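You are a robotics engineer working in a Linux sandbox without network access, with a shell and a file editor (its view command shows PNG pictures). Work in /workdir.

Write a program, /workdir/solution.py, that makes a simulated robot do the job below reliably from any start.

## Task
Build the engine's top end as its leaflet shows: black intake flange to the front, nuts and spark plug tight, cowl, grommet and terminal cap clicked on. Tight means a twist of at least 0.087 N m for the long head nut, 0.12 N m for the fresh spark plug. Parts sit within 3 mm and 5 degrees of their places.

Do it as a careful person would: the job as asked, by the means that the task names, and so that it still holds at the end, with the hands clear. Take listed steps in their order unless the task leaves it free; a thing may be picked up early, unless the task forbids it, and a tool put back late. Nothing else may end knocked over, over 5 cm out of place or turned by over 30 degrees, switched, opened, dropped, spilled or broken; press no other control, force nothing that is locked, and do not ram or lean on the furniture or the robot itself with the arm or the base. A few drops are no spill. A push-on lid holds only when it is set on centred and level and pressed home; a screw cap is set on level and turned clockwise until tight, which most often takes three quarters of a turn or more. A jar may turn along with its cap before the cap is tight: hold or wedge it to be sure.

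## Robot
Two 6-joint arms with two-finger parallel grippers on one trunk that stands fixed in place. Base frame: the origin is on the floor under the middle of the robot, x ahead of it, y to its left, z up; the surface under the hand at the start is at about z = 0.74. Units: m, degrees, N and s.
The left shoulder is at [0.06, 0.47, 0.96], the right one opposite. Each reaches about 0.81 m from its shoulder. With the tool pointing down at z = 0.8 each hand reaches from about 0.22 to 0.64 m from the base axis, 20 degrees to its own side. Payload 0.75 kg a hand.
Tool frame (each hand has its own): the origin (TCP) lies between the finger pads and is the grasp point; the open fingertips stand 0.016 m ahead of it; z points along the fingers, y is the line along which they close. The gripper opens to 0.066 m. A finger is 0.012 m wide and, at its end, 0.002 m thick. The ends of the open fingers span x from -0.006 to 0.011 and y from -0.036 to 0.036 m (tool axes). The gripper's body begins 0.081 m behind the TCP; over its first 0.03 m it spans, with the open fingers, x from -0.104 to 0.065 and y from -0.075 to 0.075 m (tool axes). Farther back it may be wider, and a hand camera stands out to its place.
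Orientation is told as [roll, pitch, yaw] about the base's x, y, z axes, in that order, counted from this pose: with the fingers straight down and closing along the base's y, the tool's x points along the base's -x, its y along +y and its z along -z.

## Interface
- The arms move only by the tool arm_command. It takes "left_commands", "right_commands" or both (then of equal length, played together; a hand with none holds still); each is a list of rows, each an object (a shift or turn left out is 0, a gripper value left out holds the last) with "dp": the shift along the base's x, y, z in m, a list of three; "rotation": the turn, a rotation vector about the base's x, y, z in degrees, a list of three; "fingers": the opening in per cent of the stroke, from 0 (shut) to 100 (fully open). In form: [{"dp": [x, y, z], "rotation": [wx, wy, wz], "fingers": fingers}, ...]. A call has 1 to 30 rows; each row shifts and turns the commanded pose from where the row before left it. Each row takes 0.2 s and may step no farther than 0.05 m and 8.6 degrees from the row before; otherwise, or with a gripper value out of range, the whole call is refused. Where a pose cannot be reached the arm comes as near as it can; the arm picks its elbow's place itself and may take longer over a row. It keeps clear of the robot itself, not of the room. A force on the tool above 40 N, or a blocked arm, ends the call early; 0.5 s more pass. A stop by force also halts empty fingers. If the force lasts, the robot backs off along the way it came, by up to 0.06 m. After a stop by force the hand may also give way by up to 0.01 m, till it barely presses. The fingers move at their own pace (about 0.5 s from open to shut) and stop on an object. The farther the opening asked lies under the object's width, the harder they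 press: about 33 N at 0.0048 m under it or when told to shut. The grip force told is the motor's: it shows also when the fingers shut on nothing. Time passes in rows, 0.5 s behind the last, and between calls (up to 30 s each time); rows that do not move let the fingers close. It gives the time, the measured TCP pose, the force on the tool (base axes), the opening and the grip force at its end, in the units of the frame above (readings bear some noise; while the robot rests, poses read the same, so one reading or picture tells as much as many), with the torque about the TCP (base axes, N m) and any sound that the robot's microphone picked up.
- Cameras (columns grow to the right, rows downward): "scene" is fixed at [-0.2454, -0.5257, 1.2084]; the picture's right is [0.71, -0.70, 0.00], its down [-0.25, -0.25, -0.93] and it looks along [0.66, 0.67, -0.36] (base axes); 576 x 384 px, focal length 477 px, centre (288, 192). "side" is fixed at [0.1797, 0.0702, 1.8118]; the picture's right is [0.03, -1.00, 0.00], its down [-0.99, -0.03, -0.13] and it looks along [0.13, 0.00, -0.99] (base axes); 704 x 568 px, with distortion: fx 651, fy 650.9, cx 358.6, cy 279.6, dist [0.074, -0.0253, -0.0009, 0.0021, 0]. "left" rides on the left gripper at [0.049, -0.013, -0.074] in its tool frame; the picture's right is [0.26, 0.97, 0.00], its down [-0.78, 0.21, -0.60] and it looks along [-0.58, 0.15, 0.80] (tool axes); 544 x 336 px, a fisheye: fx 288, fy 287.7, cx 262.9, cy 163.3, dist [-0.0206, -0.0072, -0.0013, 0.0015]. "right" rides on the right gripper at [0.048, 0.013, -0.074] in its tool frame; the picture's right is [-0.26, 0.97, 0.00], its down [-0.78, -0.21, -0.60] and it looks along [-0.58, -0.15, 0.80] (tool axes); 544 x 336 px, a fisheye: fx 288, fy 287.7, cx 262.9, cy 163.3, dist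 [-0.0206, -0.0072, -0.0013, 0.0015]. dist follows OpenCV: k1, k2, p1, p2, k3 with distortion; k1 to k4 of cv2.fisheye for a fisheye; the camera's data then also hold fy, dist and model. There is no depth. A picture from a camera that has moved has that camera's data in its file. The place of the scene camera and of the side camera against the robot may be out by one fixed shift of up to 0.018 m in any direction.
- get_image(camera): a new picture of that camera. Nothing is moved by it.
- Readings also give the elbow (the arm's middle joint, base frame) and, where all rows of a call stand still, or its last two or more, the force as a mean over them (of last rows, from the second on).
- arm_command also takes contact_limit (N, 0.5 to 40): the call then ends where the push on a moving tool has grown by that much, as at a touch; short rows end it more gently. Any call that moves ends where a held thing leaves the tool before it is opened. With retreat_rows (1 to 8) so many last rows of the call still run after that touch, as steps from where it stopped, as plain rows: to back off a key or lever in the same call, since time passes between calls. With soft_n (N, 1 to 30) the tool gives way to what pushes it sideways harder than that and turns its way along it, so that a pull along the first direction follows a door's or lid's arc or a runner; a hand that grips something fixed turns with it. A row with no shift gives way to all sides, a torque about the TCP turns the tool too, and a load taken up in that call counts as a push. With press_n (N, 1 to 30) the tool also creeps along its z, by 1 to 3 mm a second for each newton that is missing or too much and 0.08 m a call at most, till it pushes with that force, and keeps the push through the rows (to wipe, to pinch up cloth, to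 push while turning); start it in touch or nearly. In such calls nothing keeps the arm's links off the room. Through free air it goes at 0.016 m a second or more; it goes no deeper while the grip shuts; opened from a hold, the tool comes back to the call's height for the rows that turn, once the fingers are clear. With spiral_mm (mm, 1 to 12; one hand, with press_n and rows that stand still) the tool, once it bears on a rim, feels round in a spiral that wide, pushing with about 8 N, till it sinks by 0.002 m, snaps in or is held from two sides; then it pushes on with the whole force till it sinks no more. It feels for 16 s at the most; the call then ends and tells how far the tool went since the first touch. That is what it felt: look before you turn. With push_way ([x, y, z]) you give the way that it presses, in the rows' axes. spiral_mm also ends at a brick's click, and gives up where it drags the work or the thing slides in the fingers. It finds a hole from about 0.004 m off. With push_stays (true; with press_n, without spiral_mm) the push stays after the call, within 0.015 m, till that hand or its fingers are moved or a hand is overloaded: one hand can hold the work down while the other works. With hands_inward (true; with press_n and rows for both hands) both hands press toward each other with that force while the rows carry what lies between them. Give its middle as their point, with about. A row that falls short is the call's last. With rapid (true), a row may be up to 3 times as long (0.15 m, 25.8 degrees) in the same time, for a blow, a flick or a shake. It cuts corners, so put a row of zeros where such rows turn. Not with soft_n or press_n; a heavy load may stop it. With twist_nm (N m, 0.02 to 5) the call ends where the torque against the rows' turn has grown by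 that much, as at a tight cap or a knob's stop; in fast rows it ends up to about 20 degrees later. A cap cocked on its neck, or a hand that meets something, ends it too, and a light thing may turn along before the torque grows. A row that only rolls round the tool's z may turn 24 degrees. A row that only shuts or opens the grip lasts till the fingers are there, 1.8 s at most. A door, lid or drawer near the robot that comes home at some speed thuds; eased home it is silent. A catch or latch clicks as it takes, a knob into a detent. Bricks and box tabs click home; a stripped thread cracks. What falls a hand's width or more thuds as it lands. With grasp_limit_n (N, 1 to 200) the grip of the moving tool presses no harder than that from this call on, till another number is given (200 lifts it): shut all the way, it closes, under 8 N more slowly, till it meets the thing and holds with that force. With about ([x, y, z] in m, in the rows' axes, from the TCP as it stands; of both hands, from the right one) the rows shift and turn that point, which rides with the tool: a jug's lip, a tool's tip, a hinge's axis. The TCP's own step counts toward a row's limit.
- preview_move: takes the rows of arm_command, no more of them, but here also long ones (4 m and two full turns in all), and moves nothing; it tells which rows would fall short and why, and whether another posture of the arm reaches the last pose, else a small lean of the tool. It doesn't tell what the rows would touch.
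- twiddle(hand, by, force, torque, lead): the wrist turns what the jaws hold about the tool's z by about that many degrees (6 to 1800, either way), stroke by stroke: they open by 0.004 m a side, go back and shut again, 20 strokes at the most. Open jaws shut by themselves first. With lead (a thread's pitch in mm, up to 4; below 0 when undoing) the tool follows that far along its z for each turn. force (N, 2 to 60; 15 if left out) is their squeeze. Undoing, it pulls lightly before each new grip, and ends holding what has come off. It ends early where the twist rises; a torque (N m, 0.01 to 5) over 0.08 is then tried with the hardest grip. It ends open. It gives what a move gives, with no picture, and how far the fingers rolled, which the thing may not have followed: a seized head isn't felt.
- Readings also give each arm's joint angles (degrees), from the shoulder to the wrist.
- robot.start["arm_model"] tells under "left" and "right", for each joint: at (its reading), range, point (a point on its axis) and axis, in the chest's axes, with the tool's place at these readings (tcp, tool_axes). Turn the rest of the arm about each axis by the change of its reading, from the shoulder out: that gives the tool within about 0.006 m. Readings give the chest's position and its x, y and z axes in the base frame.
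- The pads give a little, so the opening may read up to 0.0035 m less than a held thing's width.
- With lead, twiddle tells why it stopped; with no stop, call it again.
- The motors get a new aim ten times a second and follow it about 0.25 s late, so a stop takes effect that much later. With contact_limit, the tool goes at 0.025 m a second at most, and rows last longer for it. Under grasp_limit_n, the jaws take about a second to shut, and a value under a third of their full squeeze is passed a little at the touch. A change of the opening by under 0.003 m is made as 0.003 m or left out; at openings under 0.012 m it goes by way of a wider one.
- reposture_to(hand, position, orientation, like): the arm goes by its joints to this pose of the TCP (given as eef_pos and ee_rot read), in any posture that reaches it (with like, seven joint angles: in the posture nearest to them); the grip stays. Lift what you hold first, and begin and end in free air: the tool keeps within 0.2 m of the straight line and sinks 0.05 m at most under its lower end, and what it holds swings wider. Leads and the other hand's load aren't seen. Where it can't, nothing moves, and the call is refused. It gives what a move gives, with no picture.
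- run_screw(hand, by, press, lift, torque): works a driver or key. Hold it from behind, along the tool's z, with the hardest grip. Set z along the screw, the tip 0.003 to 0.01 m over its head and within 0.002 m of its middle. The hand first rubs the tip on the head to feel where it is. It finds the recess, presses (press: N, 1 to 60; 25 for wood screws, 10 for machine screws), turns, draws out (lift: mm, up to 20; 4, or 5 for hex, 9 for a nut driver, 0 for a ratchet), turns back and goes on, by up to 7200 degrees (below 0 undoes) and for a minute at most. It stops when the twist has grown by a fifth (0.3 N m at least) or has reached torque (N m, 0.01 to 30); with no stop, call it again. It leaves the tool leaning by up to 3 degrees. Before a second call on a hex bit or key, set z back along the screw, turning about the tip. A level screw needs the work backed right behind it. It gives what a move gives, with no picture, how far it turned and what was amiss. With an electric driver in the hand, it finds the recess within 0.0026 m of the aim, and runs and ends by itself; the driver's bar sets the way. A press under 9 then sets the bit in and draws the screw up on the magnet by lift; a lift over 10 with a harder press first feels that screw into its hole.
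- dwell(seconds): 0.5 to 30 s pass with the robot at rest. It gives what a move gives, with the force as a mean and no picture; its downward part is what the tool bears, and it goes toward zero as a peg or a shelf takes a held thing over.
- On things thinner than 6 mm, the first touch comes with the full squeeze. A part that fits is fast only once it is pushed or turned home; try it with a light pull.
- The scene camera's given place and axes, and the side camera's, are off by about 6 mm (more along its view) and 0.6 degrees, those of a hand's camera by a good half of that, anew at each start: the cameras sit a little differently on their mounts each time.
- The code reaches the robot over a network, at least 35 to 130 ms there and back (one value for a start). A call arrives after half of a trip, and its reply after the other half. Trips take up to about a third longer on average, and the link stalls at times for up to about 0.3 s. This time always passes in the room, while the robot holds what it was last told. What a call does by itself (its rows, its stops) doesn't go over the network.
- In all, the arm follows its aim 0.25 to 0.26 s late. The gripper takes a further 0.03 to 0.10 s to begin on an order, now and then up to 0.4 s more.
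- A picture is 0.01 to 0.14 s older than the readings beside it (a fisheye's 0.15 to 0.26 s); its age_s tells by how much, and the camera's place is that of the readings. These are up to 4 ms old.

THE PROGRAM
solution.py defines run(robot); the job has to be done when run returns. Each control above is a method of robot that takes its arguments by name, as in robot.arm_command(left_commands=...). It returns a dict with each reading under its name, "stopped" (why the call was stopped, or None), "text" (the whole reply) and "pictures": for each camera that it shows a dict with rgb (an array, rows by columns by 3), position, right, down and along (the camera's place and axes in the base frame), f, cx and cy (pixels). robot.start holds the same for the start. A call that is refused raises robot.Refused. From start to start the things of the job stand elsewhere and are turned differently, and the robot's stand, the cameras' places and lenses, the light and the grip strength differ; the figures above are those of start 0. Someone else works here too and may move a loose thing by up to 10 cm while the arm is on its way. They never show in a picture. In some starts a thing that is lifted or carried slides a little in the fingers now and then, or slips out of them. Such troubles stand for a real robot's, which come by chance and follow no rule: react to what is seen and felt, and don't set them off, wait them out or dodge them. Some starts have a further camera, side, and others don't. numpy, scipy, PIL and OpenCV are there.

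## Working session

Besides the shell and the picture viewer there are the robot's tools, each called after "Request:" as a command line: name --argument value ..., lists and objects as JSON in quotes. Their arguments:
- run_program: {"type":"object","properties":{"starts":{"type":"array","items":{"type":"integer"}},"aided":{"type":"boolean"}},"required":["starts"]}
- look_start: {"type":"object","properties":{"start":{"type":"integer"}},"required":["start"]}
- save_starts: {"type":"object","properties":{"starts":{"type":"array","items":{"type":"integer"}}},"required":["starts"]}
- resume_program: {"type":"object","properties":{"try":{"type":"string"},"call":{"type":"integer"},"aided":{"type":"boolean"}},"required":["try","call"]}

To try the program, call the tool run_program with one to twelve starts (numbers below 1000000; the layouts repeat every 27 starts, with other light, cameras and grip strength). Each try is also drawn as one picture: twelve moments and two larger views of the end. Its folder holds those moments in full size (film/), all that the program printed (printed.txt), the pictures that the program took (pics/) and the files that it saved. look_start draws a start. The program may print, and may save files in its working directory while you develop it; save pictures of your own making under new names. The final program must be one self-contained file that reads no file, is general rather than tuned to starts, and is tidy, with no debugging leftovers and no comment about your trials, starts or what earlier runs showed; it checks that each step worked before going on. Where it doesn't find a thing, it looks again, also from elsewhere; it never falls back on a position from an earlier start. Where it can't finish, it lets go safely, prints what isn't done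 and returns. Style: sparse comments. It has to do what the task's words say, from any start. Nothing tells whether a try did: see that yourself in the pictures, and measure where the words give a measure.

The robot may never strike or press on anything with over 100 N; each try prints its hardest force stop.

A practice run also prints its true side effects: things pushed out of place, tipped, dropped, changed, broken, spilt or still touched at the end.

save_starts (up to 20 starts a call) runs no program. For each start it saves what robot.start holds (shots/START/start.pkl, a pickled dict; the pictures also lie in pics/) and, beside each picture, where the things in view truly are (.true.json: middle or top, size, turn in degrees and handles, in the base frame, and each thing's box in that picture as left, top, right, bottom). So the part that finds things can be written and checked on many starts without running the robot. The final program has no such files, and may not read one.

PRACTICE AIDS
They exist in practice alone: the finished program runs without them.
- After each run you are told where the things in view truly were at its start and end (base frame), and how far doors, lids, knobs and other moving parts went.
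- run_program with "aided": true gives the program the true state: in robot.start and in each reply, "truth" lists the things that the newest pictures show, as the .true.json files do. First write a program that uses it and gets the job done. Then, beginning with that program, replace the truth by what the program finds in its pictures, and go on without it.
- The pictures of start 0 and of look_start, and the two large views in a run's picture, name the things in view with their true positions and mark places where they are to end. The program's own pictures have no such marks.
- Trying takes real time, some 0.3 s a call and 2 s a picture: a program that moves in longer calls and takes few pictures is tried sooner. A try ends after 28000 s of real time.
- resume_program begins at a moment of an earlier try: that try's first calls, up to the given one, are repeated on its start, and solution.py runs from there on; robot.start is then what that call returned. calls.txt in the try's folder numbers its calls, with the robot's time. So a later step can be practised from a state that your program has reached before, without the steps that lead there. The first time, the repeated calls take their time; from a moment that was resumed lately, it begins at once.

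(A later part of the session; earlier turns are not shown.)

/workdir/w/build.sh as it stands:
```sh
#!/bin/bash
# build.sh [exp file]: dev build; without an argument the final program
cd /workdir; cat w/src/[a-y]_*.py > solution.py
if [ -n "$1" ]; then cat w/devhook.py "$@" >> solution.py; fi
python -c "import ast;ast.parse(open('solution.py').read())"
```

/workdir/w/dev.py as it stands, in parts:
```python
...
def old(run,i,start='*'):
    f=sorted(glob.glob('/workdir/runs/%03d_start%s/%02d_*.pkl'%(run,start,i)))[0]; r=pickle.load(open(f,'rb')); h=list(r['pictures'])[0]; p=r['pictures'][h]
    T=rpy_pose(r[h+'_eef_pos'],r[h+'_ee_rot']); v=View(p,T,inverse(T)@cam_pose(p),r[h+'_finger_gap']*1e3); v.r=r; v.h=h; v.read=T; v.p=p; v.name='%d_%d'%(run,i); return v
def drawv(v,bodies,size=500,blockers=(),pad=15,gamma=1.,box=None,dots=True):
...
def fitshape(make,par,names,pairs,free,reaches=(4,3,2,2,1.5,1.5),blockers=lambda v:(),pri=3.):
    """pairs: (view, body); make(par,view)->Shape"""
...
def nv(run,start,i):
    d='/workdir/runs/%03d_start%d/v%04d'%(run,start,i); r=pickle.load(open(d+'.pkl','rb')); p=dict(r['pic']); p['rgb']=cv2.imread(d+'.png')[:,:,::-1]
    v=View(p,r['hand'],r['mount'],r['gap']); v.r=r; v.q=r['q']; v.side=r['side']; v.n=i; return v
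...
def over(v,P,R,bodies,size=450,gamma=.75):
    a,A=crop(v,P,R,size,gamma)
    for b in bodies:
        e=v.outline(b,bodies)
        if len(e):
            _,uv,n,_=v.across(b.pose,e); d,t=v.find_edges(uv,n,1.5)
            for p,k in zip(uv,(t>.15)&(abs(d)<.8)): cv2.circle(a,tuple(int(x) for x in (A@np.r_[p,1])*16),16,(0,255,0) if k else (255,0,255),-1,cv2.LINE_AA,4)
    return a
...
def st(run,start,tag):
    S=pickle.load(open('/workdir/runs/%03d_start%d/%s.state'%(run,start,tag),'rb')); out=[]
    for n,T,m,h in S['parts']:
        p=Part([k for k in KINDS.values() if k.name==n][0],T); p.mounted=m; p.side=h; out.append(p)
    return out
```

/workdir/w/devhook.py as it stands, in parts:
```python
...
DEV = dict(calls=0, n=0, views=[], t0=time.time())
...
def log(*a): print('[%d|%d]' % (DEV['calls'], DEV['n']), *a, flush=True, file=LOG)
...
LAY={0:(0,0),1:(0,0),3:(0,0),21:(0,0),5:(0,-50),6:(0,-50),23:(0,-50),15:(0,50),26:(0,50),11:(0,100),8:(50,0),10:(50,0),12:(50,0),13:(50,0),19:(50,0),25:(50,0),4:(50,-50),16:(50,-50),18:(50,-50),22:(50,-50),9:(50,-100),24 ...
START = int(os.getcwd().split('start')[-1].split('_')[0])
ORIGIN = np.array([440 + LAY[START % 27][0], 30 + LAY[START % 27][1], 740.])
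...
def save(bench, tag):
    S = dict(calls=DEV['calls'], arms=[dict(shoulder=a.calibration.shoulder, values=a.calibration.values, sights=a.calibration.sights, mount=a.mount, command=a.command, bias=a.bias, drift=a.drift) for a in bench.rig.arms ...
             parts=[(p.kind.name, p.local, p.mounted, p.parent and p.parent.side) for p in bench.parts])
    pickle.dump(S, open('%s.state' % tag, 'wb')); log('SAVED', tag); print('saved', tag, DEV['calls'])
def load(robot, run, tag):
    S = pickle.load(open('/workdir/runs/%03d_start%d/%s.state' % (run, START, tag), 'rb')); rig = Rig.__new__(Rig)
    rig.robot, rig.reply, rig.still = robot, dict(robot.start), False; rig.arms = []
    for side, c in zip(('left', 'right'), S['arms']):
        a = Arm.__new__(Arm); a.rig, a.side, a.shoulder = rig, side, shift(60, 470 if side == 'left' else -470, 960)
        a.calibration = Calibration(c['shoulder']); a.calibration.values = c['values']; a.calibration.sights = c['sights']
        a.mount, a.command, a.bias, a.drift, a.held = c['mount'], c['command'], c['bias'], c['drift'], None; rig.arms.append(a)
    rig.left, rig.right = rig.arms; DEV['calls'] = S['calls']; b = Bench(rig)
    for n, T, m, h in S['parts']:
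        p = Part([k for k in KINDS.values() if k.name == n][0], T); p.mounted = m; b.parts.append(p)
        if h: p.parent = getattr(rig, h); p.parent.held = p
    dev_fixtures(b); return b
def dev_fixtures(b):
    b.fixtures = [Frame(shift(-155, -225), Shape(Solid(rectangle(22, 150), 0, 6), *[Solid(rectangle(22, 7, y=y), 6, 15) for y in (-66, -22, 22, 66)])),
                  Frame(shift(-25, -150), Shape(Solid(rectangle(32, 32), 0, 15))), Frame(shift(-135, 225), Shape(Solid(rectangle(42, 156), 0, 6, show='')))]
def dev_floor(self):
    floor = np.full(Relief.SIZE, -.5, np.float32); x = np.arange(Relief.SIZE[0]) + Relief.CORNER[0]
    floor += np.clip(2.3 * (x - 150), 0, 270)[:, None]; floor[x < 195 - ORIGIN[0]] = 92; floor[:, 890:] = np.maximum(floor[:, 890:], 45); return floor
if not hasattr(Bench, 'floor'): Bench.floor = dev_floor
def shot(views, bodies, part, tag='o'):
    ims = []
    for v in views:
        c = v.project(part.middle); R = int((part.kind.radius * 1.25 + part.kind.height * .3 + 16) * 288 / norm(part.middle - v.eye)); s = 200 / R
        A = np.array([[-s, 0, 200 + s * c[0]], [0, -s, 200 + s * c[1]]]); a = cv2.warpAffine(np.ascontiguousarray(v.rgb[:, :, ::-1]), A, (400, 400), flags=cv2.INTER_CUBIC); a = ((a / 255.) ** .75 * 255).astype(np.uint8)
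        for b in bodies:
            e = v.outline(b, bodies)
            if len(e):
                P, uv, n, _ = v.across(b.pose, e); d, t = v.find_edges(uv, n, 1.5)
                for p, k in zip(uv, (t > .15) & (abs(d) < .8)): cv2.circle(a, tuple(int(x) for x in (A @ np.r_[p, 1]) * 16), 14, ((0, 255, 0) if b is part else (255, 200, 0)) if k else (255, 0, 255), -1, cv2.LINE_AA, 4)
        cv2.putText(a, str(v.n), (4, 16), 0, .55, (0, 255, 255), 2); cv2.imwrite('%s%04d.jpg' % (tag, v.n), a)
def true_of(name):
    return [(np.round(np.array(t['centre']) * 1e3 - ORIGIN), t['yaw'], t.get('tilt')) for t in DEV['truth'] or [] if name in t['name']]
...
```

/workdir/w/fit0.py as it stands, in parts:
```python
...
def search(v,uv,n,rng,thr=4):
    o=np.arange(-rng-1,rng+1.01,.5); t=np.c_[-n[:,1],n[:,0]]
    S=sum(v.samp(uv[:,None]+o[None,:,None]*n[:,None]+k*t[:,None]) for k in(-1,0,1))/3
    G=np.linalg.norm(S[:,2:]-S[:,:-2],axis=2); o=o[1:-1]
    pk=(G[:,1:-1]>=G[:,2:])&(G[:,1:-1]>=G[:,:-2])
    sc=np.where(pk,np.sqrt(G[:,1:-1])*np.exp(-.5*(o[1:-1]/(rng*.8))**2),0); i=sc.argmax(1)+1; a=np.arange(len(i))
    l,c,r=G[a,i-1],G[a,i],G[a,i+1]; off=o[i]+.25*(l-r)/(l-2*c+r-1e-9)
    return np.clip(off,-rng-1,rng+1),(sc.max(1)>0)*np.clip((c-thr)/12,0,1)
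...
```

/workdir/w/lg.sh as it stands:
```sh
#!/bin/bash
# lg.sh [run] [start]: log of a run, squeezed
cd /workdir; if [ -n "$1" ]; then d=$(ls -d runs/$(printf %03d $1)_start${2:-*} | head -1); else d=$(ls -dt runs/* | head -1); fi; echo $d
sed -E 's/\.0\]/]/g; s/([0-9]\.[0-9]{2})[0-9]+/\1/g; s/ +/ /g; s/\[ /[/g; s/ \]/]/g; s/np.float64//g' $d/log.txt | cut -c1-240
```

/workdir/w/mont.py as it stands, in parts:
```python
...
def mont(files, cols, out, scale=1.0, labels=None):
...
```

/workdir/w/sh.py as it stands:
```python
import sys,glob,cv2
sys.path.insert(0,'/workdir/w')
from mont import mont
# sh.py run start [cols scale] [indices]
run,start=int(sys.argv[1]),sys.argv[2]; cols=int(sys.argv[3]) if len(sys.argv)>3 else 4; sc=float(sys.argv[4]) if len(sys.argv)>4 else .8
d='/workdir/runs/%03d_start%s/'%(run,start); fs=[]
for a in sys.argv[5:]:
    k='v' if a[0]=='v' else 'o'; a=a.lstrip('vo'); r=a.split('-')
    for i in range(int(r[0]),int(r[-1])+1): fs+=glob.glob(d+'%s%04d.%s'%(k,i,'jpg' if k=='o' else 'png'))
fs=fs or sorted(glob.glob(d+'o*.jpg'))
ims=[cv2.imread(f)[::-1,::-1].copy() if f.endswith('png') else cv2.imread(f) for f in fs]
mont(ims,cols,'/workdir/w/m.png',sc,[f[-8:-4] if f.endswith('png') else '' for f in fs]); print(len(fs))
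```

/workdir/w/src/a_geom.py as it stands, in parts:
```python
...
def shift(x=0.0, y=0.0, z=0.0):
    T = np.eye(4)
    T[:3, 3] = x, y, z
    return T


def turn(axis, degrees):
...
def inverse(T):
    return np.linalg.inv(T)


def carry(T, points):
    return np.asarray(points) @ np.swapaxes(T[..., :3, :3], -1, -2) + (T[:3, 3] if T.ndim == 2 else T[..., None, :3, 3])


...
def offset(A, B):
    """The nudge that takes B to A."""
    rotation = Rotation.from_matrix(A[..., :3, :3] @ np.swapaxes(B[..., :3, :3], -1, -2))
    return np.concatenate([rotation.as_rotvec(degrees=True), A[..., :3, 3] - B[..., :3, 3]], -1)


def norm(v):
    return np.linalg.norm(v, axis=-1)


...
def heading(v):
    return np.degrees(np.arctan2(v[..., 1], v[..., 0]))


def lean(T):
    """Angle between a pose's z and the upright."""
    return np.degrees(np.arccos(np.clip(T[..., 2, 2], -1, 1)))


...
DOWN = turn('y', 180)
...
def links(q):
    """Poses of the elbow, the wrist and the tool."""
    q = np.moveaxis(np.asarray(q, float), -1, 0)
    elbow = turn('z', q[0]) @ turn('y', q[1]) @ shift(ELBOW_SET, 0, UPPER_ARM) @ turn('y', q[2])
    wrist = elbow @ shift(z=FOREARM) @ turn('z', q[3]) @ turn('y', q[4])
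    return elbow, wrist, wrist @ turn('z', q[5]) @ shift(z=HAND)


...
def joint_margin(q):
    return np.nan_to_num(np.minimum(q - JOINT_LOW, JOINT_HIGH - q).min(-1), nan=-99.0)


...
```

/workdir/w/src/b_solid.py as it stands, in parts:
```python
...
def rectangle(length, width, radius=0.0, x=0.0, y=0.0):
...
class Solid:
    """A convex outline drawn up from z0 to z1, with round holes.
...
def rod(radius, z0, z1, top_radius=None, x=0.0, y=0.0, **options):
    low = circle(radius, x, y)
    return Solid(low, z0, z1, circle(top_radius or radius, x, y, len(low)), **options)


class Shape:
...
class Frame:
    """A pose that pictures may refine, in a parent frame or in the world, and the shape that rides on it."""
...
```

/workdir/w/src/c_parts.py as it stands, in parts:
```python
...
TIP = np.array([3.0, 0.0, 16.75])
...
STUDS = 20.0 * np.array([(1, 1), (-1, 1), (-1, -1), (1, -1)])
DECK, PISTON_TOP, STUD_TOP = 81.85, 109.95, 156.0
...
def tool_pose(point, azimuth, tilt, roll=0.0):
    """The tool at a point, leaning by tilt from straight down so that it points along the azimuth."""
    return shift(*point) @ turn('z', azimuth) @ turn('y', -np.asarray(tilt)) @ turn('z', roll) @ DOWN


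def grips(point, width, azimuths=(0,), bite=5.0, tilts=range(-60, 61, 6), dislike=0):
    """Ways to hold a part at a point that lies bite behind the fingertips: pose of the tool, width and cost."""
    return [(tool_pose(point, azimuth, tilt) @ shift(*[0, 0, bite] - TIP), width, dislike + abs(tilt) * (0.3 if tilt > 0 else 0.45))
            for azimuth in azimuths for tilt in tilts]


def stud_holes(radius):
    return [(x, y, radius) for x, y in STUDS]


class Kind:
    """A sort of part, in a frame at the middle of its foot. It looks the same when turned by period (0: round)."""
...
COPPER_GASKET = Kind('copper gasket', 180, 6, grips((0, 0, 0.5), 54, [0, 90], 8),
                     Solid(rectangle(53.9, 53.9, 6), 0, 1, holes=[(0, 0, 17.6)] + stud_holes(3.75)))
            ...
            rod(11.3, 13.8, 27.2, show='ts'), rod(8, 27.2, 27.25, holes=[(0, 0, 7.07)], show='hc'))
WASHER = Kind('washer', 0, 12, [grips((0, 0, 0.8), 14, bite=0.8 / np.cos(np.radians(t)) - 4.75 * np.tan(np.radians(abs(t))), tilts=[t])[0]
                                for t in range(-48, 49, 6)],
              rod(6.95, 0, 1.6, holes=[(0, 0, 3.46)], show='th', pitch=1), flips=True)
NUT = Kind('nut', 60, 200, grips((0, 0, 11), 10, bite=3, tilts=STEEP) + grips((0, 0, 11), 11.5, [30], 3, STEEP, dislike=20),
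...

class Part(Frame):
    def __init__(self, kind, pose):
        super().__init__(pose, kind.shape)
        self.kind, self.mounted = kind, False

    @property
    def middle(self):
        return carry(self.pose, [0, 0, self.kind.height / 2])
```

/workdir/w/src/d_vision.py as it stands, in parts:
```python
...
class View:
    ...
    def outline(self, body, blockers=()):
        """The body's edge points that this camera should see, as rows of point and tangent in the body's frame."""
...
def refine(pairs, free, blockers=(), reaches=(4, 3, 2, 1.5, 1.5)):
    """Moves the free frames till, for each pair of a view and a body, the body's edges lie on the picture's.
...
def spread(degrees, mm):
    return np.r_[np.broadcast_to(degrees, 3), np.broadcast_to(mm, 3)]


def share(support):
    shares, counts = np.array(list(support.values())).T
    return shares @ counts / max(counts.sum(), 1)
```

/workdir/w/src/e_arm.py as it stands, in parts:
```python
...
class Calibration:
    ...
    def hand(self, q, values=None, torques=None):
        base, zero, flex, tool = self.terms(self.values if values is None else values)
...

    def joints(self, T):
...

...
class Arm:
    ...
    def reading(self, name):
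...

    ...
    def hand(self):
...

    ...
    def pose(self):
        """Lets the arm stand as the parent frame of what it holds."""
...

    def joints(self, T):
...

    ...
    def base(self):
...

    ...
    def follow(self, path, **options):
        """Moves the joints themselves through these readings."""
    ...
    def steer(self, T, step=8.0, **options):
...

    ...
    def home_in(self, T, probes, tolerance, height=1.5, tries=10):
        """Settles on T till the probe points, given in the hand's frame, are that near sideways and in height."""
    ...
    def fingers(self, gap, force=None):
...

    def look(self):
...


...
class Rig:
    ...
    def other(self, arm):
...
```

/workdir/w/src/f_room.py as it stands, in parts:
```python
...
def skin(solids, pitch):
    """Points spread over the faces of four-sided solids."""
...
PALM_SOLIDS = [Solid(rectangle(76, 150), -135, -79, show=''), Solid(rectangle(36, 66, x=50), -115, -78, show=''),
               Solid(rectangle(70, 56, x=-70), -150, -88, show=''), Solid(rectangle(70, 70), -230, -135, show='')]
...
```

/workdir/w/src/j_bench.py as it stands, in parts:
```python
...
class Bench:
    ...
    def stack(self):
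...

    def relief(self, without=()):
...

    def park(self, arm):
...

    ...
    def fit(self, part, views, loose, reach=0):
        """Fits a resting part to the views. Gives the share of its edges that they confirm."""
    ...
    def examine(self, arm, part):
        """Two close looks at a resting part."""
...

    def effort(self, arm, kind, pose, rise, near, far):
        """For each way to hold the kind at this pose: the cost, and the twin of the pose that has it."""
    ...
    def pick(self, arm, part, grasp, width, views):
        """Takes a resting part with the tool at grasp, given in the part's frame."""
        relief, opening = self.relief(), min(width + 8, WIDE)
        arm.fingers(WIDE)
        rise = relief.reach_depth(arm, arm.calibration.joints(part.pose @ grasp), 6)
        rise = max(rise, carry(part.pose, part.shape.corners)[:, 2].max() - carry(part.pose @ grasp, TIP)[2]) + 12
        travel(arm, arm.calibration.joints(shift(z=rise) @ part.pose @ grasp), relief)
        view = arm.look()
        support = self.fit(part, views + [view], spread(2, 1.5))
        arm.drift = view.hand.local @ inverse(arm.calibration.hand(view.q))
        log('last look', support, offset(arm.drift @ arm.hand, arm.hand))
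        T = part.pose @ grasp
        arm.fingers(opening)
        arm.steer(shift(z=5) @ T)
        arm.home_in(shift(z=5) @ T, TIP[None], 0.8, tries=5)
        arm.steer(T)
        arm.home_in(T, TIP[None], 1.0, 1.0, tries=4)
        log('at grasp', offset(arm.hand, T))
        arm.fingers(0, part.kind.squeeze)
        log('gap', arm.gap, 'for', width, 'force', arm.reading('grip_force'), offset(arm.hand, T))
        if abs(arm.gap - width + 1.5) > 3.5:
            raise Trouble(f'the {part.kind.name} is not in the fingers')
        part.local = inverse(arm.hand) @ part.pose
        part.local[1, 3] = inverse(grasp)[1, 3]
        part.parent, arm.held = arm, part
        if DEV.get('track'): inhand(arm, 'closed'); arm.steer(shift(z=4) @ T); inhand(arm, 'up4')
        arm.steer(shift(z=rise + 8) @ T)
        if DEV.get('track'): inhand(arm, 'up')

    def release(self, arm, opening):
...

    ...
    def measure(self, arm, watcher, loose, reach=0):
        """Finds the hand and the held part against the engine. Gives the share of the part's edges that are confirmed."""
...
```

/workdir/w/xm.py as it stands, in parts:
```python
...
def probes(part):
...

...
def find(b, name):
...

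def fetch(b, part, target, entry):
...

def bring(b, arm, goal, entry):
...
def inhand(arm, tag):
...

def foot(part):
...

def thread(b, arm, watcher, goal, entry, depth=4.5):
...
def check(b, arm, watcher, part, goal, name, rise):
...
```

View /workdir/w/m.png

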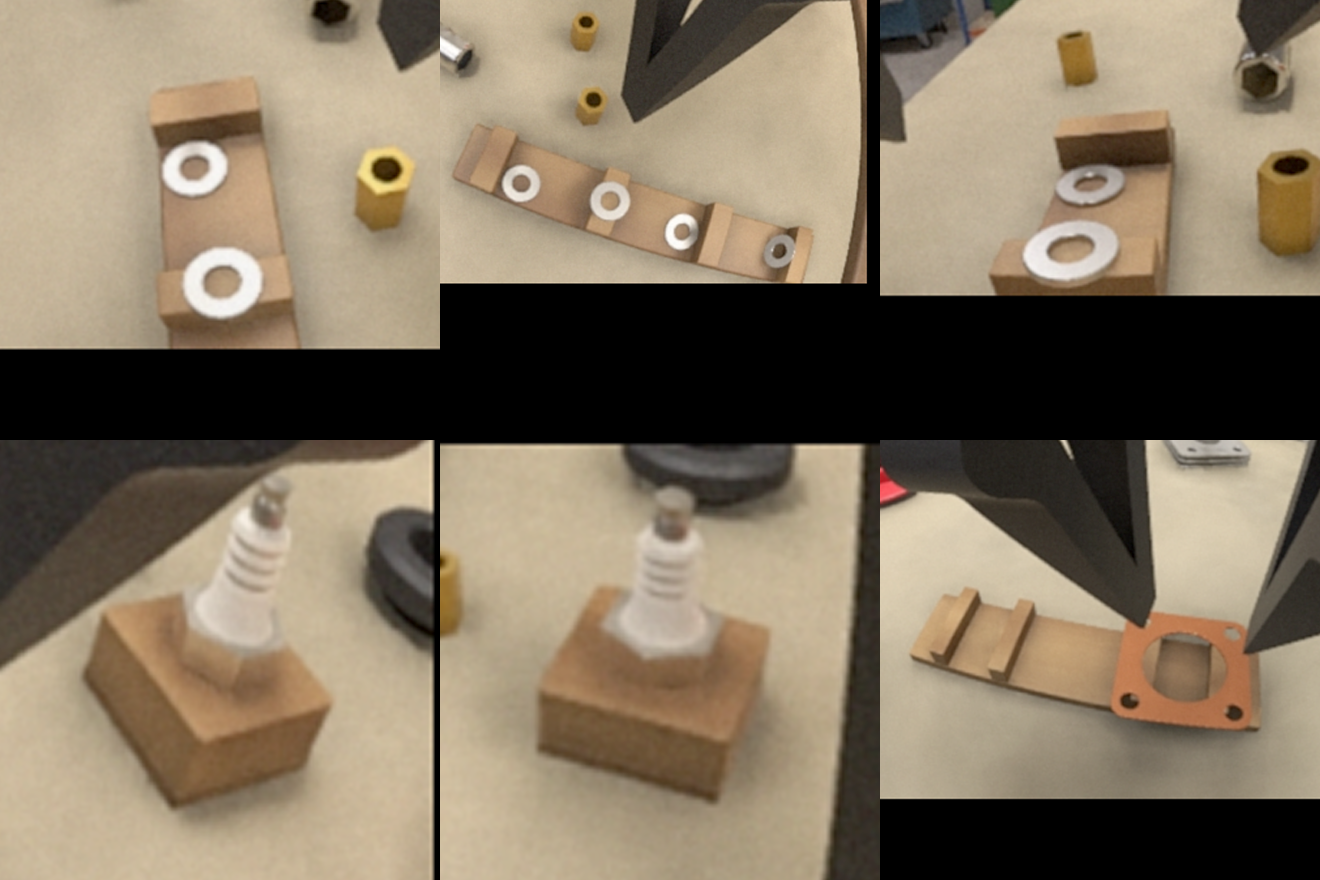

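```bash
cd /workdir; cat > w/i6.py <<'EOF'
exec(open('/workdir/w/dev.py').read())
M={}
M['rack']=lambda p,v:Shape(Solid(rectangle(p['W'],p['L']),0,p['z'],show='tsc'),*[Solid(rectangle(p['w'],p['t'],y=k*p['s']),p['z'],p['H'],show='tsc') for k in (-1.5,-.5,.5,1.5)]),dict(W=22,L=156,z=6,w=22,t=7,s=44,H=15),(-155,-225)
M['block']=lambda p,v:Shape(Solid(rectangle(p['W'],p['L']),0,p['H'],show='tbsc')),dict(W=32,L=32,H=17),(-25,-150)
M['rails']=lambda p,v:Shape(Solid(rectangle(p['W'],p['L']),0,p['z'],show='tsc'),*[Solid(rectangle(p['w'],p['t'],y=a*p['s']+k*p['d']),p['z'],p['H'],show='tsc') for a in(1,-1) for k in (1,-1)]),dict(W=40,L=146,z=6,w=40,t=6,s=45,d=13,H=15),(-135,225)
ims=[]
for key,sets in (('rack',[(24,0,(6,7,8))]),('block',[(24,0,(6,7))]),('rails',[(19,0,(0,1,2))])):
    make,par,P=M[key]; pairs=[];free={};B={}
    for run,s,idx in sets:
        b=Frame(shift(*P)); free[b]=(b.local.copy(),np.r_[.01,.01,2,3,3,.3]); parts=[p for p in st(run,s,'head' if run==24 else 'overcopper') if not p.side]+([Part(COPPER_GASKET,shift(-136,180,15))])
        for i in idx: v=nv(run,s,i); pairs.append((v,b)); free[v.hand]=(v.hand.local.copy(),spread(.1,.4)); B[v]=parts
    fitshape(make,par,list(par),pairs,free,reaches=(9,7,5,4,3,3,2,2,1.5,1.5),blockers=lambda v:B[v]); print(offset(b.pose,shift(*P)))
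    ims.append(over(pairs[1][0],np.r_[P,8],dict(rack=90,block=35,rails=95)[key],[b]))
    for s in (0,5,17,7):
        b=Frame(shift(*P),make(par,None)); V=[nv(16,s,i) for i in list(range(14,23))+list(range(37,46))]; V=[v for v in V if len(v.outline(b))>40]
        sup,_=refine([(v,b) for v in V],{b:(b.local.copy(),np.r_[.01,.01,4,5,5,.3])},reaches=(8,6,5,4,3,2,1.5,1.5)); print('   ',s,len(V),'%.2f'%share(sup),offset(b.pose,shift(*P)))
mont(ims,3,'w/m.png')
EOF
python w/i6.py
```

```text
W=24.25(0.12) L=159.93(0.74) z=5.35(0.61) w=23.84(0.13) t=8.62(0.08) s=43.88(0.20) H=14.60(0.56) | med 0.251 sup 0.74
[ 0.    0.   -0.07 -0.53  0.34 -0.01]
    0 5 0.69 [ 0.    0.    0.14 -0.24  0.09 -0.29]
    5 5 0.58 [ 0.   -0.    0.07 -0.3   0.56  0.03]
    17 5 0.65 [ 0.   -0.    0.2  -0.3  -0.13 -0.06]
    7 6 0.65 [ 0.   -0.    0.22  0.03  0.02 -1.08]
W=33.89(0.24) L=33.89(0.16) H=15.47(0.12) | med 0.160 sup 0.85
[ 0.   -0.    0.06  0.16  0.36  0.05]
    0 10 0.76 [ 0.   -0.    0.35  0.02 -0.09 -0.06]
    5 10 0.75 [ 0.    0.    0.31 -0.16  0.06  0.14]
    17 12 0.75 [-0.   -0.    0.04 -0.09 -0.19  0.46]
    7 10 0.72 [ 0.   -0.    0.4  -0.31  0.21 -0.19]
W=39.79(0.20) L=141.43(0.86) z=5.41(0.79) w=39.47(0.24) t=7.74(0.09) s=45.10(0.21) d=15.06(0.08) H=14.48(0.75) | med 0.130 sup 0.76
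[-0.   -0.    0.04 -0.27  0.03 -0.01]
    0 10 0.28 [ 0.    0.   -0.9   0.79  0.29 -0.2 ]
    5 9 0.29 [ 0.    0.   -0.68  0.58  0.16 -0.25]
    17 11 0.27 [ 0.    0.   -0.25  0.55  0.06 -0.5 ]
    7 9 0.28 [ 0.    0.   -0.19 -0.09  0.14  0.26]
```

View /workdir/w/m.png

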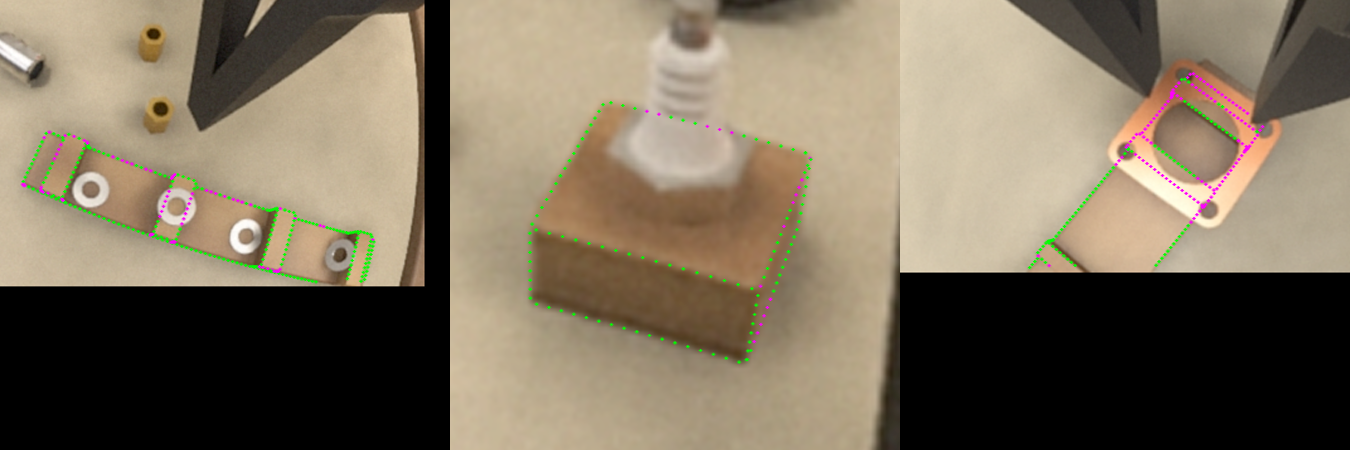

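```bash
cd /workdir; python - <<'EOF'
p='w/src/c_parts.py'; s=open(p).read()
a=s.index("WASHER = Kind("); b=s.index("              rod(6.95")
s=s[:a]+"WASHER = Kind('washer', 0, 12, grips((0, 0, 0.8), 14, bite=4) + pinches(14),\n"+s[b:]
s=s.replace('''def stud_holes(''','''def pinches(width):
    """Ways to take a thin part off a surface, with the fingertips' lower corner on that surface."""
    out = []
    for tilt in range(-42, 43, 6):
        side, inset = np.copysign(1, tilt), min(4.7, 33 / (abs(tilt) + 0.1) - 0.3)
        out.append((tool_pose((-side * inset, 0, 0.4), 0, tilt) @ shift(*-TIP - [side * 4.7, 0, 0]), width, 15 + abs(tilt)))
    return out


def stud_holes(''')
s=s.replace('''

class Part(Frame):''','''
RACK = Shape(Solid(rectangle(24, 160), 0, 6, show='tsc'), *[Solid(rectangle(24, 8.4, y=y), 6, 15, show='tsc') for y in (-66, -22, 22, 66)])
RAILS = Shape(Solid(rectangle(40, 142), 0, 6, show='tsc'), *[Solid(rectangle(40, 8, y=y), 6, 15, show='tsc') for y in (-60, -30, 30, 60)])
BLOCK = Shape(Solid(rectangle(34, 34), 0, 15.6, show='tbsc'))


class Part(Frame):''')
open(p,'w').write(s)
p='w/devhook.py'; s=open(p).read()
a=s.index("    b.fixtures = ["); b=s.index("def dev_floor")
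s=s[:a]+"    b.fixtures = [Frame(shift(-155, -225), RACK), Frame(shift(-25, -150), BLOCK), Frame(shift(-135, 225), RAILS)]\n"+s[b:]
open(p,'w').write(s)
p='w/src/j_bench.py'; s=open(p).read()
a=s.index("        arm.steer(shift(z=5) @ T)\n"); b=s.index("        arm.fingers(0, part.kind.squeeze)")
s=s[:a]+'''        press = 2.0 * (part.kind is WASHER)
        for _ in range(4):
            arm.steer(shift(z=4.5) @ T)
            arm.home_in(shift(z=4.5) @ T, TIP[None], 0.7, tries=5)
            arm.steer(shift(z=-press) @ T)
            miss = carry(arm.hand, TIP) - carry(T, TIP)
            log('at grasp', miss, arm.reading('force'))
            if norm(miss[:2]) < 1.3 and -2 - press < miss[2] < 1 - press / 2:
                break
'''+s[b:]
open(p,'w').write(s)
EOF
cat > w/x9.py <<'EOF'
def probe(b):
    arm = b.rig.right; out = []
    for x in (-215, -190):
      for y in (-240, -60):
        for az, tilt, roll in ((0, 0, 0), (45, 0, 0), (90, 0, 0), (135, 0, 0), (60, 20, 0), (60, 0, -150), (90, 30, 0)):
            Ts = np.array([tool_pose((x, y, z), az, tilt, roll) for z in np.arange(100, -21, -5)]); Q = arm.calibration.joints(Ts)
            if joint_margin(Q).min() < 0: continue
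            P = links(np.r_[[arm.command], Q])[2]
            r = b.rig.robot.preview_move(right_commands=[dict(dp=list(d[3:] / 1000), rotation=list(d[:3])) for d in offset(P[1:], P[:-1])])
            out.append((x, y, az, tilt, roll, Q, r['text']))
    pickle.dump(out, open('probe.pkl', 'wb'))
def run(robot):
    b = load(robot, 24, 'head'); b.park(b.rig.left); b.park(b.rig.right); probe(b); DEV['calls'] += len(pickle.load(open('probe.pkl', 'rb')))
    for i, part in enumerate(find(b, 'washer')[:3]):
        arm, goal = fetch(b, part, shift(*STUDS[i], DECK + 64.5), STUD_TOP); inhand(arm, 'up')
        watcher, up = bring(b, arm, goal, STUD_TOP)
        thread(b, arm, watcher, goal, STUD_TOP); b.release(arm, 22); check(b, arm, watcher, part, goal, 'washer', 25); save(b, 'washer%d' % i)
EOF
w/build.sh w/xm.py w/x9.py
```

```text
(no output)
```

Request:
resume_program --try "024_start0" --call 370 --aided true

```text
start 0: the program crashed; ended at 526 s after 56 calls; force stops 0; side effects: top end washer0 is still touched; picture: runs/026_start0/film.png
truly, at the start (base frame, m): base gasket middle [0.305, 0.3, 0.756], turned -90.0 degrees; cylinder barrel middle [0.309, 0.404, 0.764], turned -166.0 degrees; copper head gasket middle [0.304, 0.21, 0.756], turned -88.0 degrees; cylinder head middle [0.531, 0.213, 0.754], turned 114.0 degrees; head washer middle [0.281, -0.141, 0.747], turned -85.0 degrees; head washer middle [0.285, -0.173, 0.756], turned -90.0 degrees; head washer middle [0.284, -0.205, 0.747], turned -88.0 degrees; head washer middle [0.285, -0.251, 0.751], turned -88.0 degrees; long head nut middle [0.427, -0.07, 0.748], turned -81.0 degrees; long head nut middle [0.264, -0.065, 0.748], turned -127.0 degrees; long head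 nut middle [0.351, -0.142, 0.748], turned -102.0 degrees; long head nut middle [0.319, -0.155, 0.748], turned -92.0 degrees; fresh spark plug middle [0.415, -0.12, 0.767], turned -90.0 degrees; red cowl middle [0.45, -0.223, 0.761], turned 48.0 degrees; cowl grommet middle [0.507, -0.106, 0.747], turned -97.0 degrees; terminal cap middle [0.56, -0.138, 0.756], turned -68.0 degrees
truly, at the end (base frame, m): base gasket middle [0.441, 0.03, 0.823], turned 90.0 degrees; cylinder barrel middle [0.437, 0.03, 0.848], turned -90.0 degrees; cylinder head middle [0.44, 0.031, 0.887], turned 90.0 degrees; head washer middle [0.282, -0.139, 0.781], turned -77.0 degrees; head washer middle [0.285, -0.173, 0.756], turned -90.0 degrees; head washer middle [0.284, -0.205, 0.747], turned -88.0 degrees; head washer middle [0.285, -0.251, 0.751], turned -88.0 degrees; long head nut middle [0.427, -0.07, 0.748], turned -81.0 degrees; long head nut middle [0.264, -0.065, 0.748], turned -127.0 degrees; long head nut middle [0.351, -0.142, 0.748], turned -102.0 degrees; long head nut middle [0.319, -0.155, 0.748], turned -92.0 degrees; fresh spark plug middle [0.415, -0.12, 0.767], turned -90.0 degrees; red cowl middle [0.45, -0.223, 0.761], turned 48.0 degrees; cowl grommet middle [0.507, -0.106, 0.747], turned -97.0 degrees; terminal cap middle [0.56, -0.138, 0.756], turned -68.0 degrees; yellow nut driver middle [0.346, 0.012, 0.755], turned -103.0 degrees
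Traceback (most recent call last):
  File "solution.py", line 1338, in run
    watcher, up = bring(b, arm, goal, STUD_TOP)
                  ~~~~~^^^^^^^^^^^^^^^^^^^^^^^^
  File "solution.py", line 1290, in bring
    travel(arm, arm.calibration.joints(up(entry + 16) @ inverse(part.local)), b.relief())
    ~~~~~~^^^^^^^^^^^^^^^^^^^^^^^^^^^^^^^^^^^^^^^^^^^^^^^^^^^^^^^^^^^^^^^^^^^^^^^^^^^^^^^
  File "solution.py", line 875, in travel
    raise Trouble(f'the {arm.side} arm has no free way')
<run_path>.Trouble: the left arm has no free way
```

```bash
cd /workdir; w/lg.sh; python -c "
import pickle
o=pickle.load(open('runs/026_start0/probe.pkl','rb')); print(len(o)); print(o[0][-1][:500]); print(o[-1][-1][:300])"
```

```text
runs/026_start0
[396|0] plan left 33 64.28 18.05 1.23 45.0 tilt 30.00
[396|0] plan right 23 67.69 19.77 2.91 45.0 tilt 29.99
[402|2] examine 0.89 [-0.34 0.68 -0.02 -0.01 -0.6 0.69]
[406|3] last look 0.82 [-0. -0.01 0. 0.2 -0.02 0.06]
[413|3] at grasp [0.49 -0.04 0.39] [-3.2 8.6 4.9]
[416|3] at grasp [1.05 -0.75 0.51] [-2.6 5.9 3.7]
[418|3] at grasp [-1.08 0.84 0.49] [-0.9 5.2 7.3]
[421|3] at grasp [-0.14 -0.67 0.52] [-3.2 7.6 2.7]
[422|3] gap 12.20 for 14 force 12.2 [-0.6 -0.26 -0.2 -2.24 -3.8 1.18]
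[425|4] inhand up 0.36 [0.62 0.92 -0.01 0.1 -0.06 0.62] gap 12.2 11.5
[425|4] watch [200. 30. 82.68 0.] 45.33
24
right hand would fall short: row 16, 17, 18, 19, 20, 21, 22, 23, 24, 25 (row 16: the arm would meet the robot's body; short by 0.005 m and 0.0 degrees; no clear posture reaches the last pose from here; it does with the tool turned by [-1.0, 15.0, 0.0] degrees about the base axes)
right hand would fall short: row 13, 14, 15, 16, 17, 18, 19, 20, 21, 22, 23, 24, 25 (row 13: the arm would meet the robot's body; short by 0.005 m and 0.0 degrees; no clear posture reaches the last pose from here; it does with the tool turned by [-11.0, 9.0, 5.0] degrees about the base axes)
```

```bash
cd /workdir; cat >> w/dev.py <<'EOF'
class Fake:
    def __init__(s): s.start={}
    def put(s,side,q,gap=66.):
        T=shift(60,470 if side=='left' else -470,960)@links(q)[2]
        s.start.update({side+'_eef_pos':T[:3,3]/1e3,side+'_ee_rot':Rotation.from_matrix((T@DOWN)[:3,:3]).as_euler('xyz',degrees=True),side+'_finger_gap':gap/1e3})
def offline(run,start,tag):
    global START,ORIGIN,log,DEV
    src=open('/workdir/w/devhook.py').read(); DEV={}; START=start; log=lambda *a:print(*a)
    exec(src[src.index('LAY='):src.index('START =')],globals()); ORIGIN=np.array([440+LAY[start%27][0],30+LAY[start%27][1],740.])
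    exec(src[src.index('def load('):src.index('def shot(')],globals())
    f=Fake(); S=pickle.load(open('/workdir/runs/%03d_start%d/%s.state'%(run,start,tag),'rb'))
    for side,c in zip(('left','right'),S['arms']): f.put(side,c['command'])
    return load(f,run,tag)
EOF
cat > w/i7.py <<'EOF'
exec(open('/workdir/w/dev.py').read())
import re
b=offline(24,0,'head'); arm=b.rig.right
pts=skin(PALM_SOLIDS,4)
for x,y,az,tilt,roll,Q,t in pickle.load(open('runs/026_start0/probe.pkl','rb')):
    m=re.search(r'short: row (\d+)',t); k=int(m.group(1))-1 if m else None
    def d(q):
        P=carry(arm.shoulder@links(q)[2],pts); e=np.c_[P[:,0]-190,P[:,2]-830]; D=norm(np.maximum(e,0))+np.minimum(e.max(1),0); return '%.0f at %s'%(D.min(),pts[D.argmin()].round())
    print(x,y,az,tilt,roll,k,d(Q[k]) if m else 'ok '+d(Q[-1]), 'body' in t)
EOF
python w/i7.py; python w/sh.py 26 0 4 .8 0-1 3 v2
```

```text
-215 -240 0 0 0 15 10 at [ 68.  33. -78.] True
-215 -240 45 0 0 6 55 at [ 68.  33. -78.] True
-215 -240 90 0 0 5 61 at [-38.  75. -79.] True
-215 -240 135 0 0 6 56 at [-38.  75. -79.] True
-215 -240 60 0 -150 4 65 at [ 38. -75. -79.] True
-215 -60 0 0 0 15 10 at [ 68.  33. -78.] True
-215 -60 45 0 0 5 59 at [ 68.  33. -78.] True
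-215 -60 90 0 0 4 65 at [-38.  75. -79.] True
-215 -60 135 0 0 6 55 at [-38.  75. -79.] True
-215 -60 60 20 0 2 48 at [ 68.  33. -78.] True
-215 -60 60 0 -150 4 65 at [ 38. -75. -79.] True
-190 -240 0 0 0 None ok -13 at [ 68.  33. -96.] False
-190 -240 45 0 0 None ok -25 at [ 38.  75. -86.] False
-190 -240 90 0 0 16 6 at [-38.  75. -79.] True
-190 -240 135 0 0 20 -14 at [-38.  75. -79.] True
-190 -240 60 0 -150 16 6 at [ 38. -75. -79.] True
-190 -240 90 30 0 12 -3 at [ 38.  75. -79.] True
-190 -60 0 0 0 None ok -14 at [ 68.  33. -96.] False
-190 -60 45 0 0 None ok -26 at [ 38.  75. -86.] False
-190 -60 90 0 0 15 10 at [-38.  75. -79.] True
-190 -60 135 0 0 20 -14 at [-38.  75. -79.] True
-190 -60 60 20 0 8 18 at [ 68.  33. -78.] True
-190 -60 60 0 -150 15 10 at [ 38. -75. -79.] True
-190 -60 90 30 0 12 -4 at [ 38.  75. -79.] True
4
```

View /workdir/w/m.png

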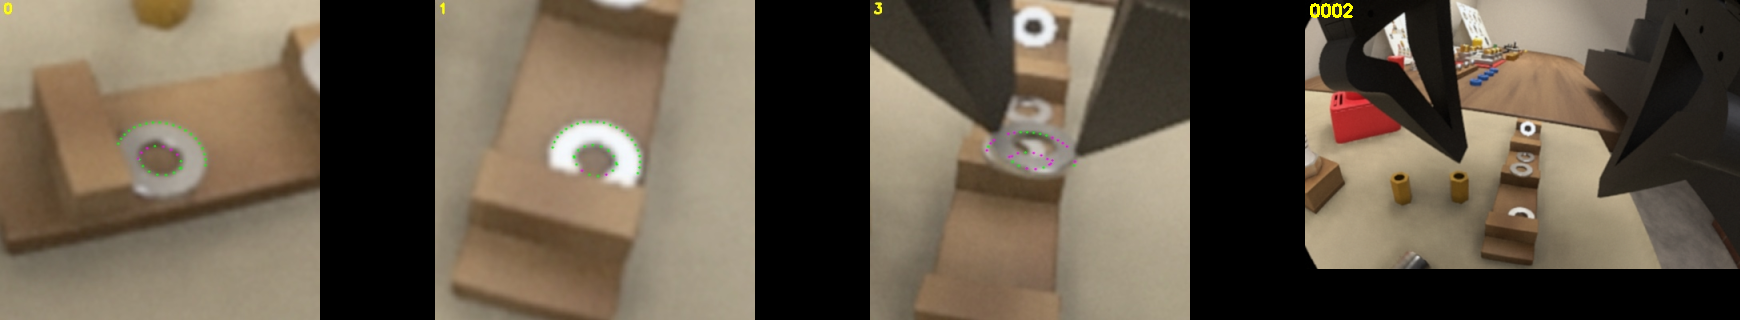

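```bash
cd /workdir; sed -i 's/floor\[x < 195 - ORIGIN\[0\]\] = 92/floor[x < 176 - ORIGIN[0]] = 98/' w/devhook.py; cat > w/i7.py <<'EOF'
exec(open('/workdir/w/dev.py').read())
for s in (0,5,17,7):
    b=offline(16,s,'survey'); print([ (a.base[:3,3]+ORIGIN-a.shoulder[:3,3]).round(1) for a in b.rig.arms])
b=offline(24,0,'head'); arm=b.rig.right
for part in [p for p in b.parts if p.kind is WASHER]:
  print(part.pose[:3,3],lean(part.pose))
  near,far=b.relief(),b.relief([part])
  for arm in b.rig.arms:
    c,t=b.effort(arm,WASHER,part.pose,40,near,far); print(arm.side,np.minimum(c,99).round().astype(int))
EOF
python w/i7.py
```

```text
[array([ 3. , -3.1,  2.1]), array([ 1.7, -2.4,  0.6])]
[array([0.6, 0.7, 1.8]), array([-9.5,  0.8,  1.1])]
[array([6. , 0.9, 3.1]), array([ 1.1, -0.5, -0.2])]
[array([0.7, 2.7, 1.4]), array([-11.2,   4.8,   0.9])]
[-159.  -171.     6.2] 0.0
left [99 99 99 99 99 99 99 99 99 99 99 99 99 99 99 99 99 99 99 99 99 67 51 20 25 30 99 99 99 99 99 31 18 13 16 17]
right [99 99 99 99 99 99 99 91 86 71 67 75 88 95 99 99 99 99 99 99 99 48 47 13 12 11 10  8 12  6 12 13 13 22 36 38]
[-155.  -203.    15.2] 0.0
left [99 99 99 98 99 99 99 99 99 99 99 99 99 99 99 99 99 97 99 99 99  6 10 18 99 99 99 99 99 99 99 99 99 19 10  5]
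right [99 99 40 18 13  5  1  1  1  1  1  1  2  3  3  3  3  6 17 65 82  0  0  0  0  0  0  0  0  0  1  2  2  3  3  3]
[-156.  -235.     6.2] 0.0
left [99 99 99 99 99 99 99 99 99 99 99 99 99 99 99 99 99 99 99 99 99 69 99 99 99 99 99 99 99 99 99 99 99 99 99 32]
right [99 99 99 99 99 98 95 92 88 76 70 79 89 94 98 99 99 99 99 99 99 45 10 35 27 19 14  6 16 15 12 13 20 23 17 17]
[-155.55 -281.02   10.41] 43.0
left [99 99 99 99 99 99 99 99 99 99 99 99 99 99 99 99 99 99 99 99 99 99 99 99 99 99 99 99 99 99 99 99 99 99 99 99]
right [99 99 99 89 79 86 93 99 99 99 99 99 99 98 92 86 78 79 86 93 99 14 16 30 40 54 60 53 73 85 61 53 40 29 15  8]
```

```bash
cd /workdir; cat >> w/xm.py <<'EOF'

def about(c, a):
    return shift(c[0], c[1]) @ turn('z', a) @ shift(-c[0], -c[1])

def fetch_with(b, arm, part, tilt, way=0):
    kind = part.kind; i = [k for k in range(len(kind.tools)) if abs(np.degrees(np.arctan2(np.hypot(*kind.tools[k][:2, 2]), -kind.tools[k][2, 2])) * np.sign(kind.tools[k][0, 2] + 1e-9) - tilt) < 1][way]
    c, t = b.effort(arm, kind, part.pose, 40, b.relief(), b.relief([part])); log('cost', c[i])
    b.park(b.rig.other(arm)); before = part.pose
    views, support = b.examine(arm, part); log('examine', support, offset(part.pose, before)); shot(views, [part], part)
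    c, t = b.effort(arm, kind, part.pose, 40, b.relief(), b.relief([part])); log('cost', c[i])
    b.pick(arm, part, kind.twins[t[i]] @ kind.tools[i], kind.widths[i], views)
    part.local = part.local @ kind.twins[t[i]]
EOF
cat > w/x9.py <<'EOF'
def run(robot):
    b = load(robot, 24, 'head'); arm = b.rig.right; part = find(b, 'nut')[2]; c = STUDS[2]
    fetch_with(b, arm, part, 18); inhand(arm, 'up')
    goal = shift(*c, 148) @ turn('z', heading(c - arm.base[:2, 3]) + 35)
    watcher, up = bring(b, arm, goal, STUD_TOP); save(b, 'overnut')
    for k in range(3):
        arm.home_in(up(STUD_TOP + 2.2) @ inverse(part.local), probes(part), 0.4, 1.2, tries=10); e0 = offset(part.pose, up(STUD_TOP))
        arm.steer(shift(z=STUD_TOP - 4 - foot(part)) @ arm.hand, step=10); e1 = offset(part.pose, up(STUD_TOP))
        b.measure(arm, watcher, spread(3, 1), reach=2); log('TRY', e0, e1, offset(part.pose, up(STUD_TOP)), arm.reading('force'), true_of('nut'))
        if k < 2: arm.steer(up(STUD_TOP + 4) @ inverse(part.local)); log('up', offset(part.pose, up(STUD_TOP)), arm.reading('force'))
    T = up(foot(part) - 3) @ inverse(part.local)
    for a in (0, 35):
        arm.follow(arm.joints(np.array([about(c, -a - x) @ T for x in np.linspace(0, 35, 6)[1:]])))
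        b.measure(arm, watcher, spread(3, 1), reach=2); log('turn', offset(part.pose, up(STUD_TOP)), arm.reading('force'), arm.reading('torque'), arm.gap)
    b.release(arm, 20); part.mounted = True
    views = [arm.look(), watcher.look()]; log('check', b.fit(part, views, spread(3, 1), reach=2), offset(part.pose, up(STUD_TOP)), true_of('nut')); shot(views, b.stack(), part); save(b, 'nuton')
EOF
w/build.sh w/xm.py w/x9.py
```

```text
(no output)
```

Request:
resume_program --try "024_start0" --call 370 --aided true

```text
start 0: the program ran to its end; ended at 557 s after 82 calls; force stops 0; side effects: none; picture: runs/027_start0/film.png
truly, at the start (base frame, m): base gasket middle [0.305, 0.3, 0.756], turned -90.0 degrees; cylinder barrel middle [0.309, 0.404, 0.764], turned -166.0 degrees; copper head gasket middle [0.304, 0.21, 0.756], turned -88.0 degrees; cylinder head middle [0.531, 0.213, 0.754], turned 114.0 degrees; head washer middle [0.281, -0.141, 0.747], turned -85.0 degrees; head washer middle [0.285, -0.173, 0.756], turned -90.0 degrees; head washer middle [0.284, -0.205, 0.747], turned -88.0 degrees; head washer middle [0.285, -0.251, 0.751], turned -88.0 degrees; long head nut middle [0.427, -0.07, 0.748], turned -81.0 degrees; long head nut middle [0.264, -0.065, 0.748], turned -127.0 degrees; long head nut middle [0.351, -0.142, 0.748], turned -102.0 degrees; long head nut middle [0.319, -0.155, 0.748], turned -92.0 degrees; fresh spark plug middle [0.415, -0.12, 0.767], turned -90.0 degrees; red cowl middle [0.45, -0.223, 0.761], turned 48.0 degrees; cowl grommet middle [0.507, -0.106, 0.747], turned -97.0 degrees; terminal cap middle [0.56, -0.138, 0.756], turned -68.0 degrees
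truly, at the end (base frame, m): base gasket middle [0.441, 0.03, 0.823], turned 90.0 degrees; cylinder barrel middle [0.437, 0.03, 0.848], turned -90.0 degrees; cylinder head middle [0.44, 0.031, 0.887], turned 90.0 degrees; head washer middle [0.281, -0.141, 0.747], turned -85.0 degrees; head washer middle [0.285, -0.173, 0.756], turned -90.0 degrees; head washer middle [0.284, -0.205, 0.747], turned -88.0 degrees; head washer middle [0.285, -0.251, 0.751], turned -88.0 degrees; long head nut middle [0.427, -0.07, 0.748], turned -81.0 degrees; long head nut middle [0.264, -0.065, 0.748], turned -127.0 degrees; long head nut middle [0.42, 0.01, 0.902], turned 167.0 degrees; long head nut middle [0.319, -0.155, 0.748], turned -92.0 degrees; fresh spark plug middle [0.415, -0.12, 0.767], turned -90.0 degrees; red cowl middle [0.45, -0.223, 0.761], turned 48.0 degrees; cowl grommet middle [0.507, -0.106, 0.747], turned -97.0 degrees; terminal cap middle [0.56, -0.138, 0.756], turned -68.0 degrees; yellow nut driver middle [0.346, 0.012, 0.755], turned -103.0 degrees
saved overnut 399
saved nuton 452
```

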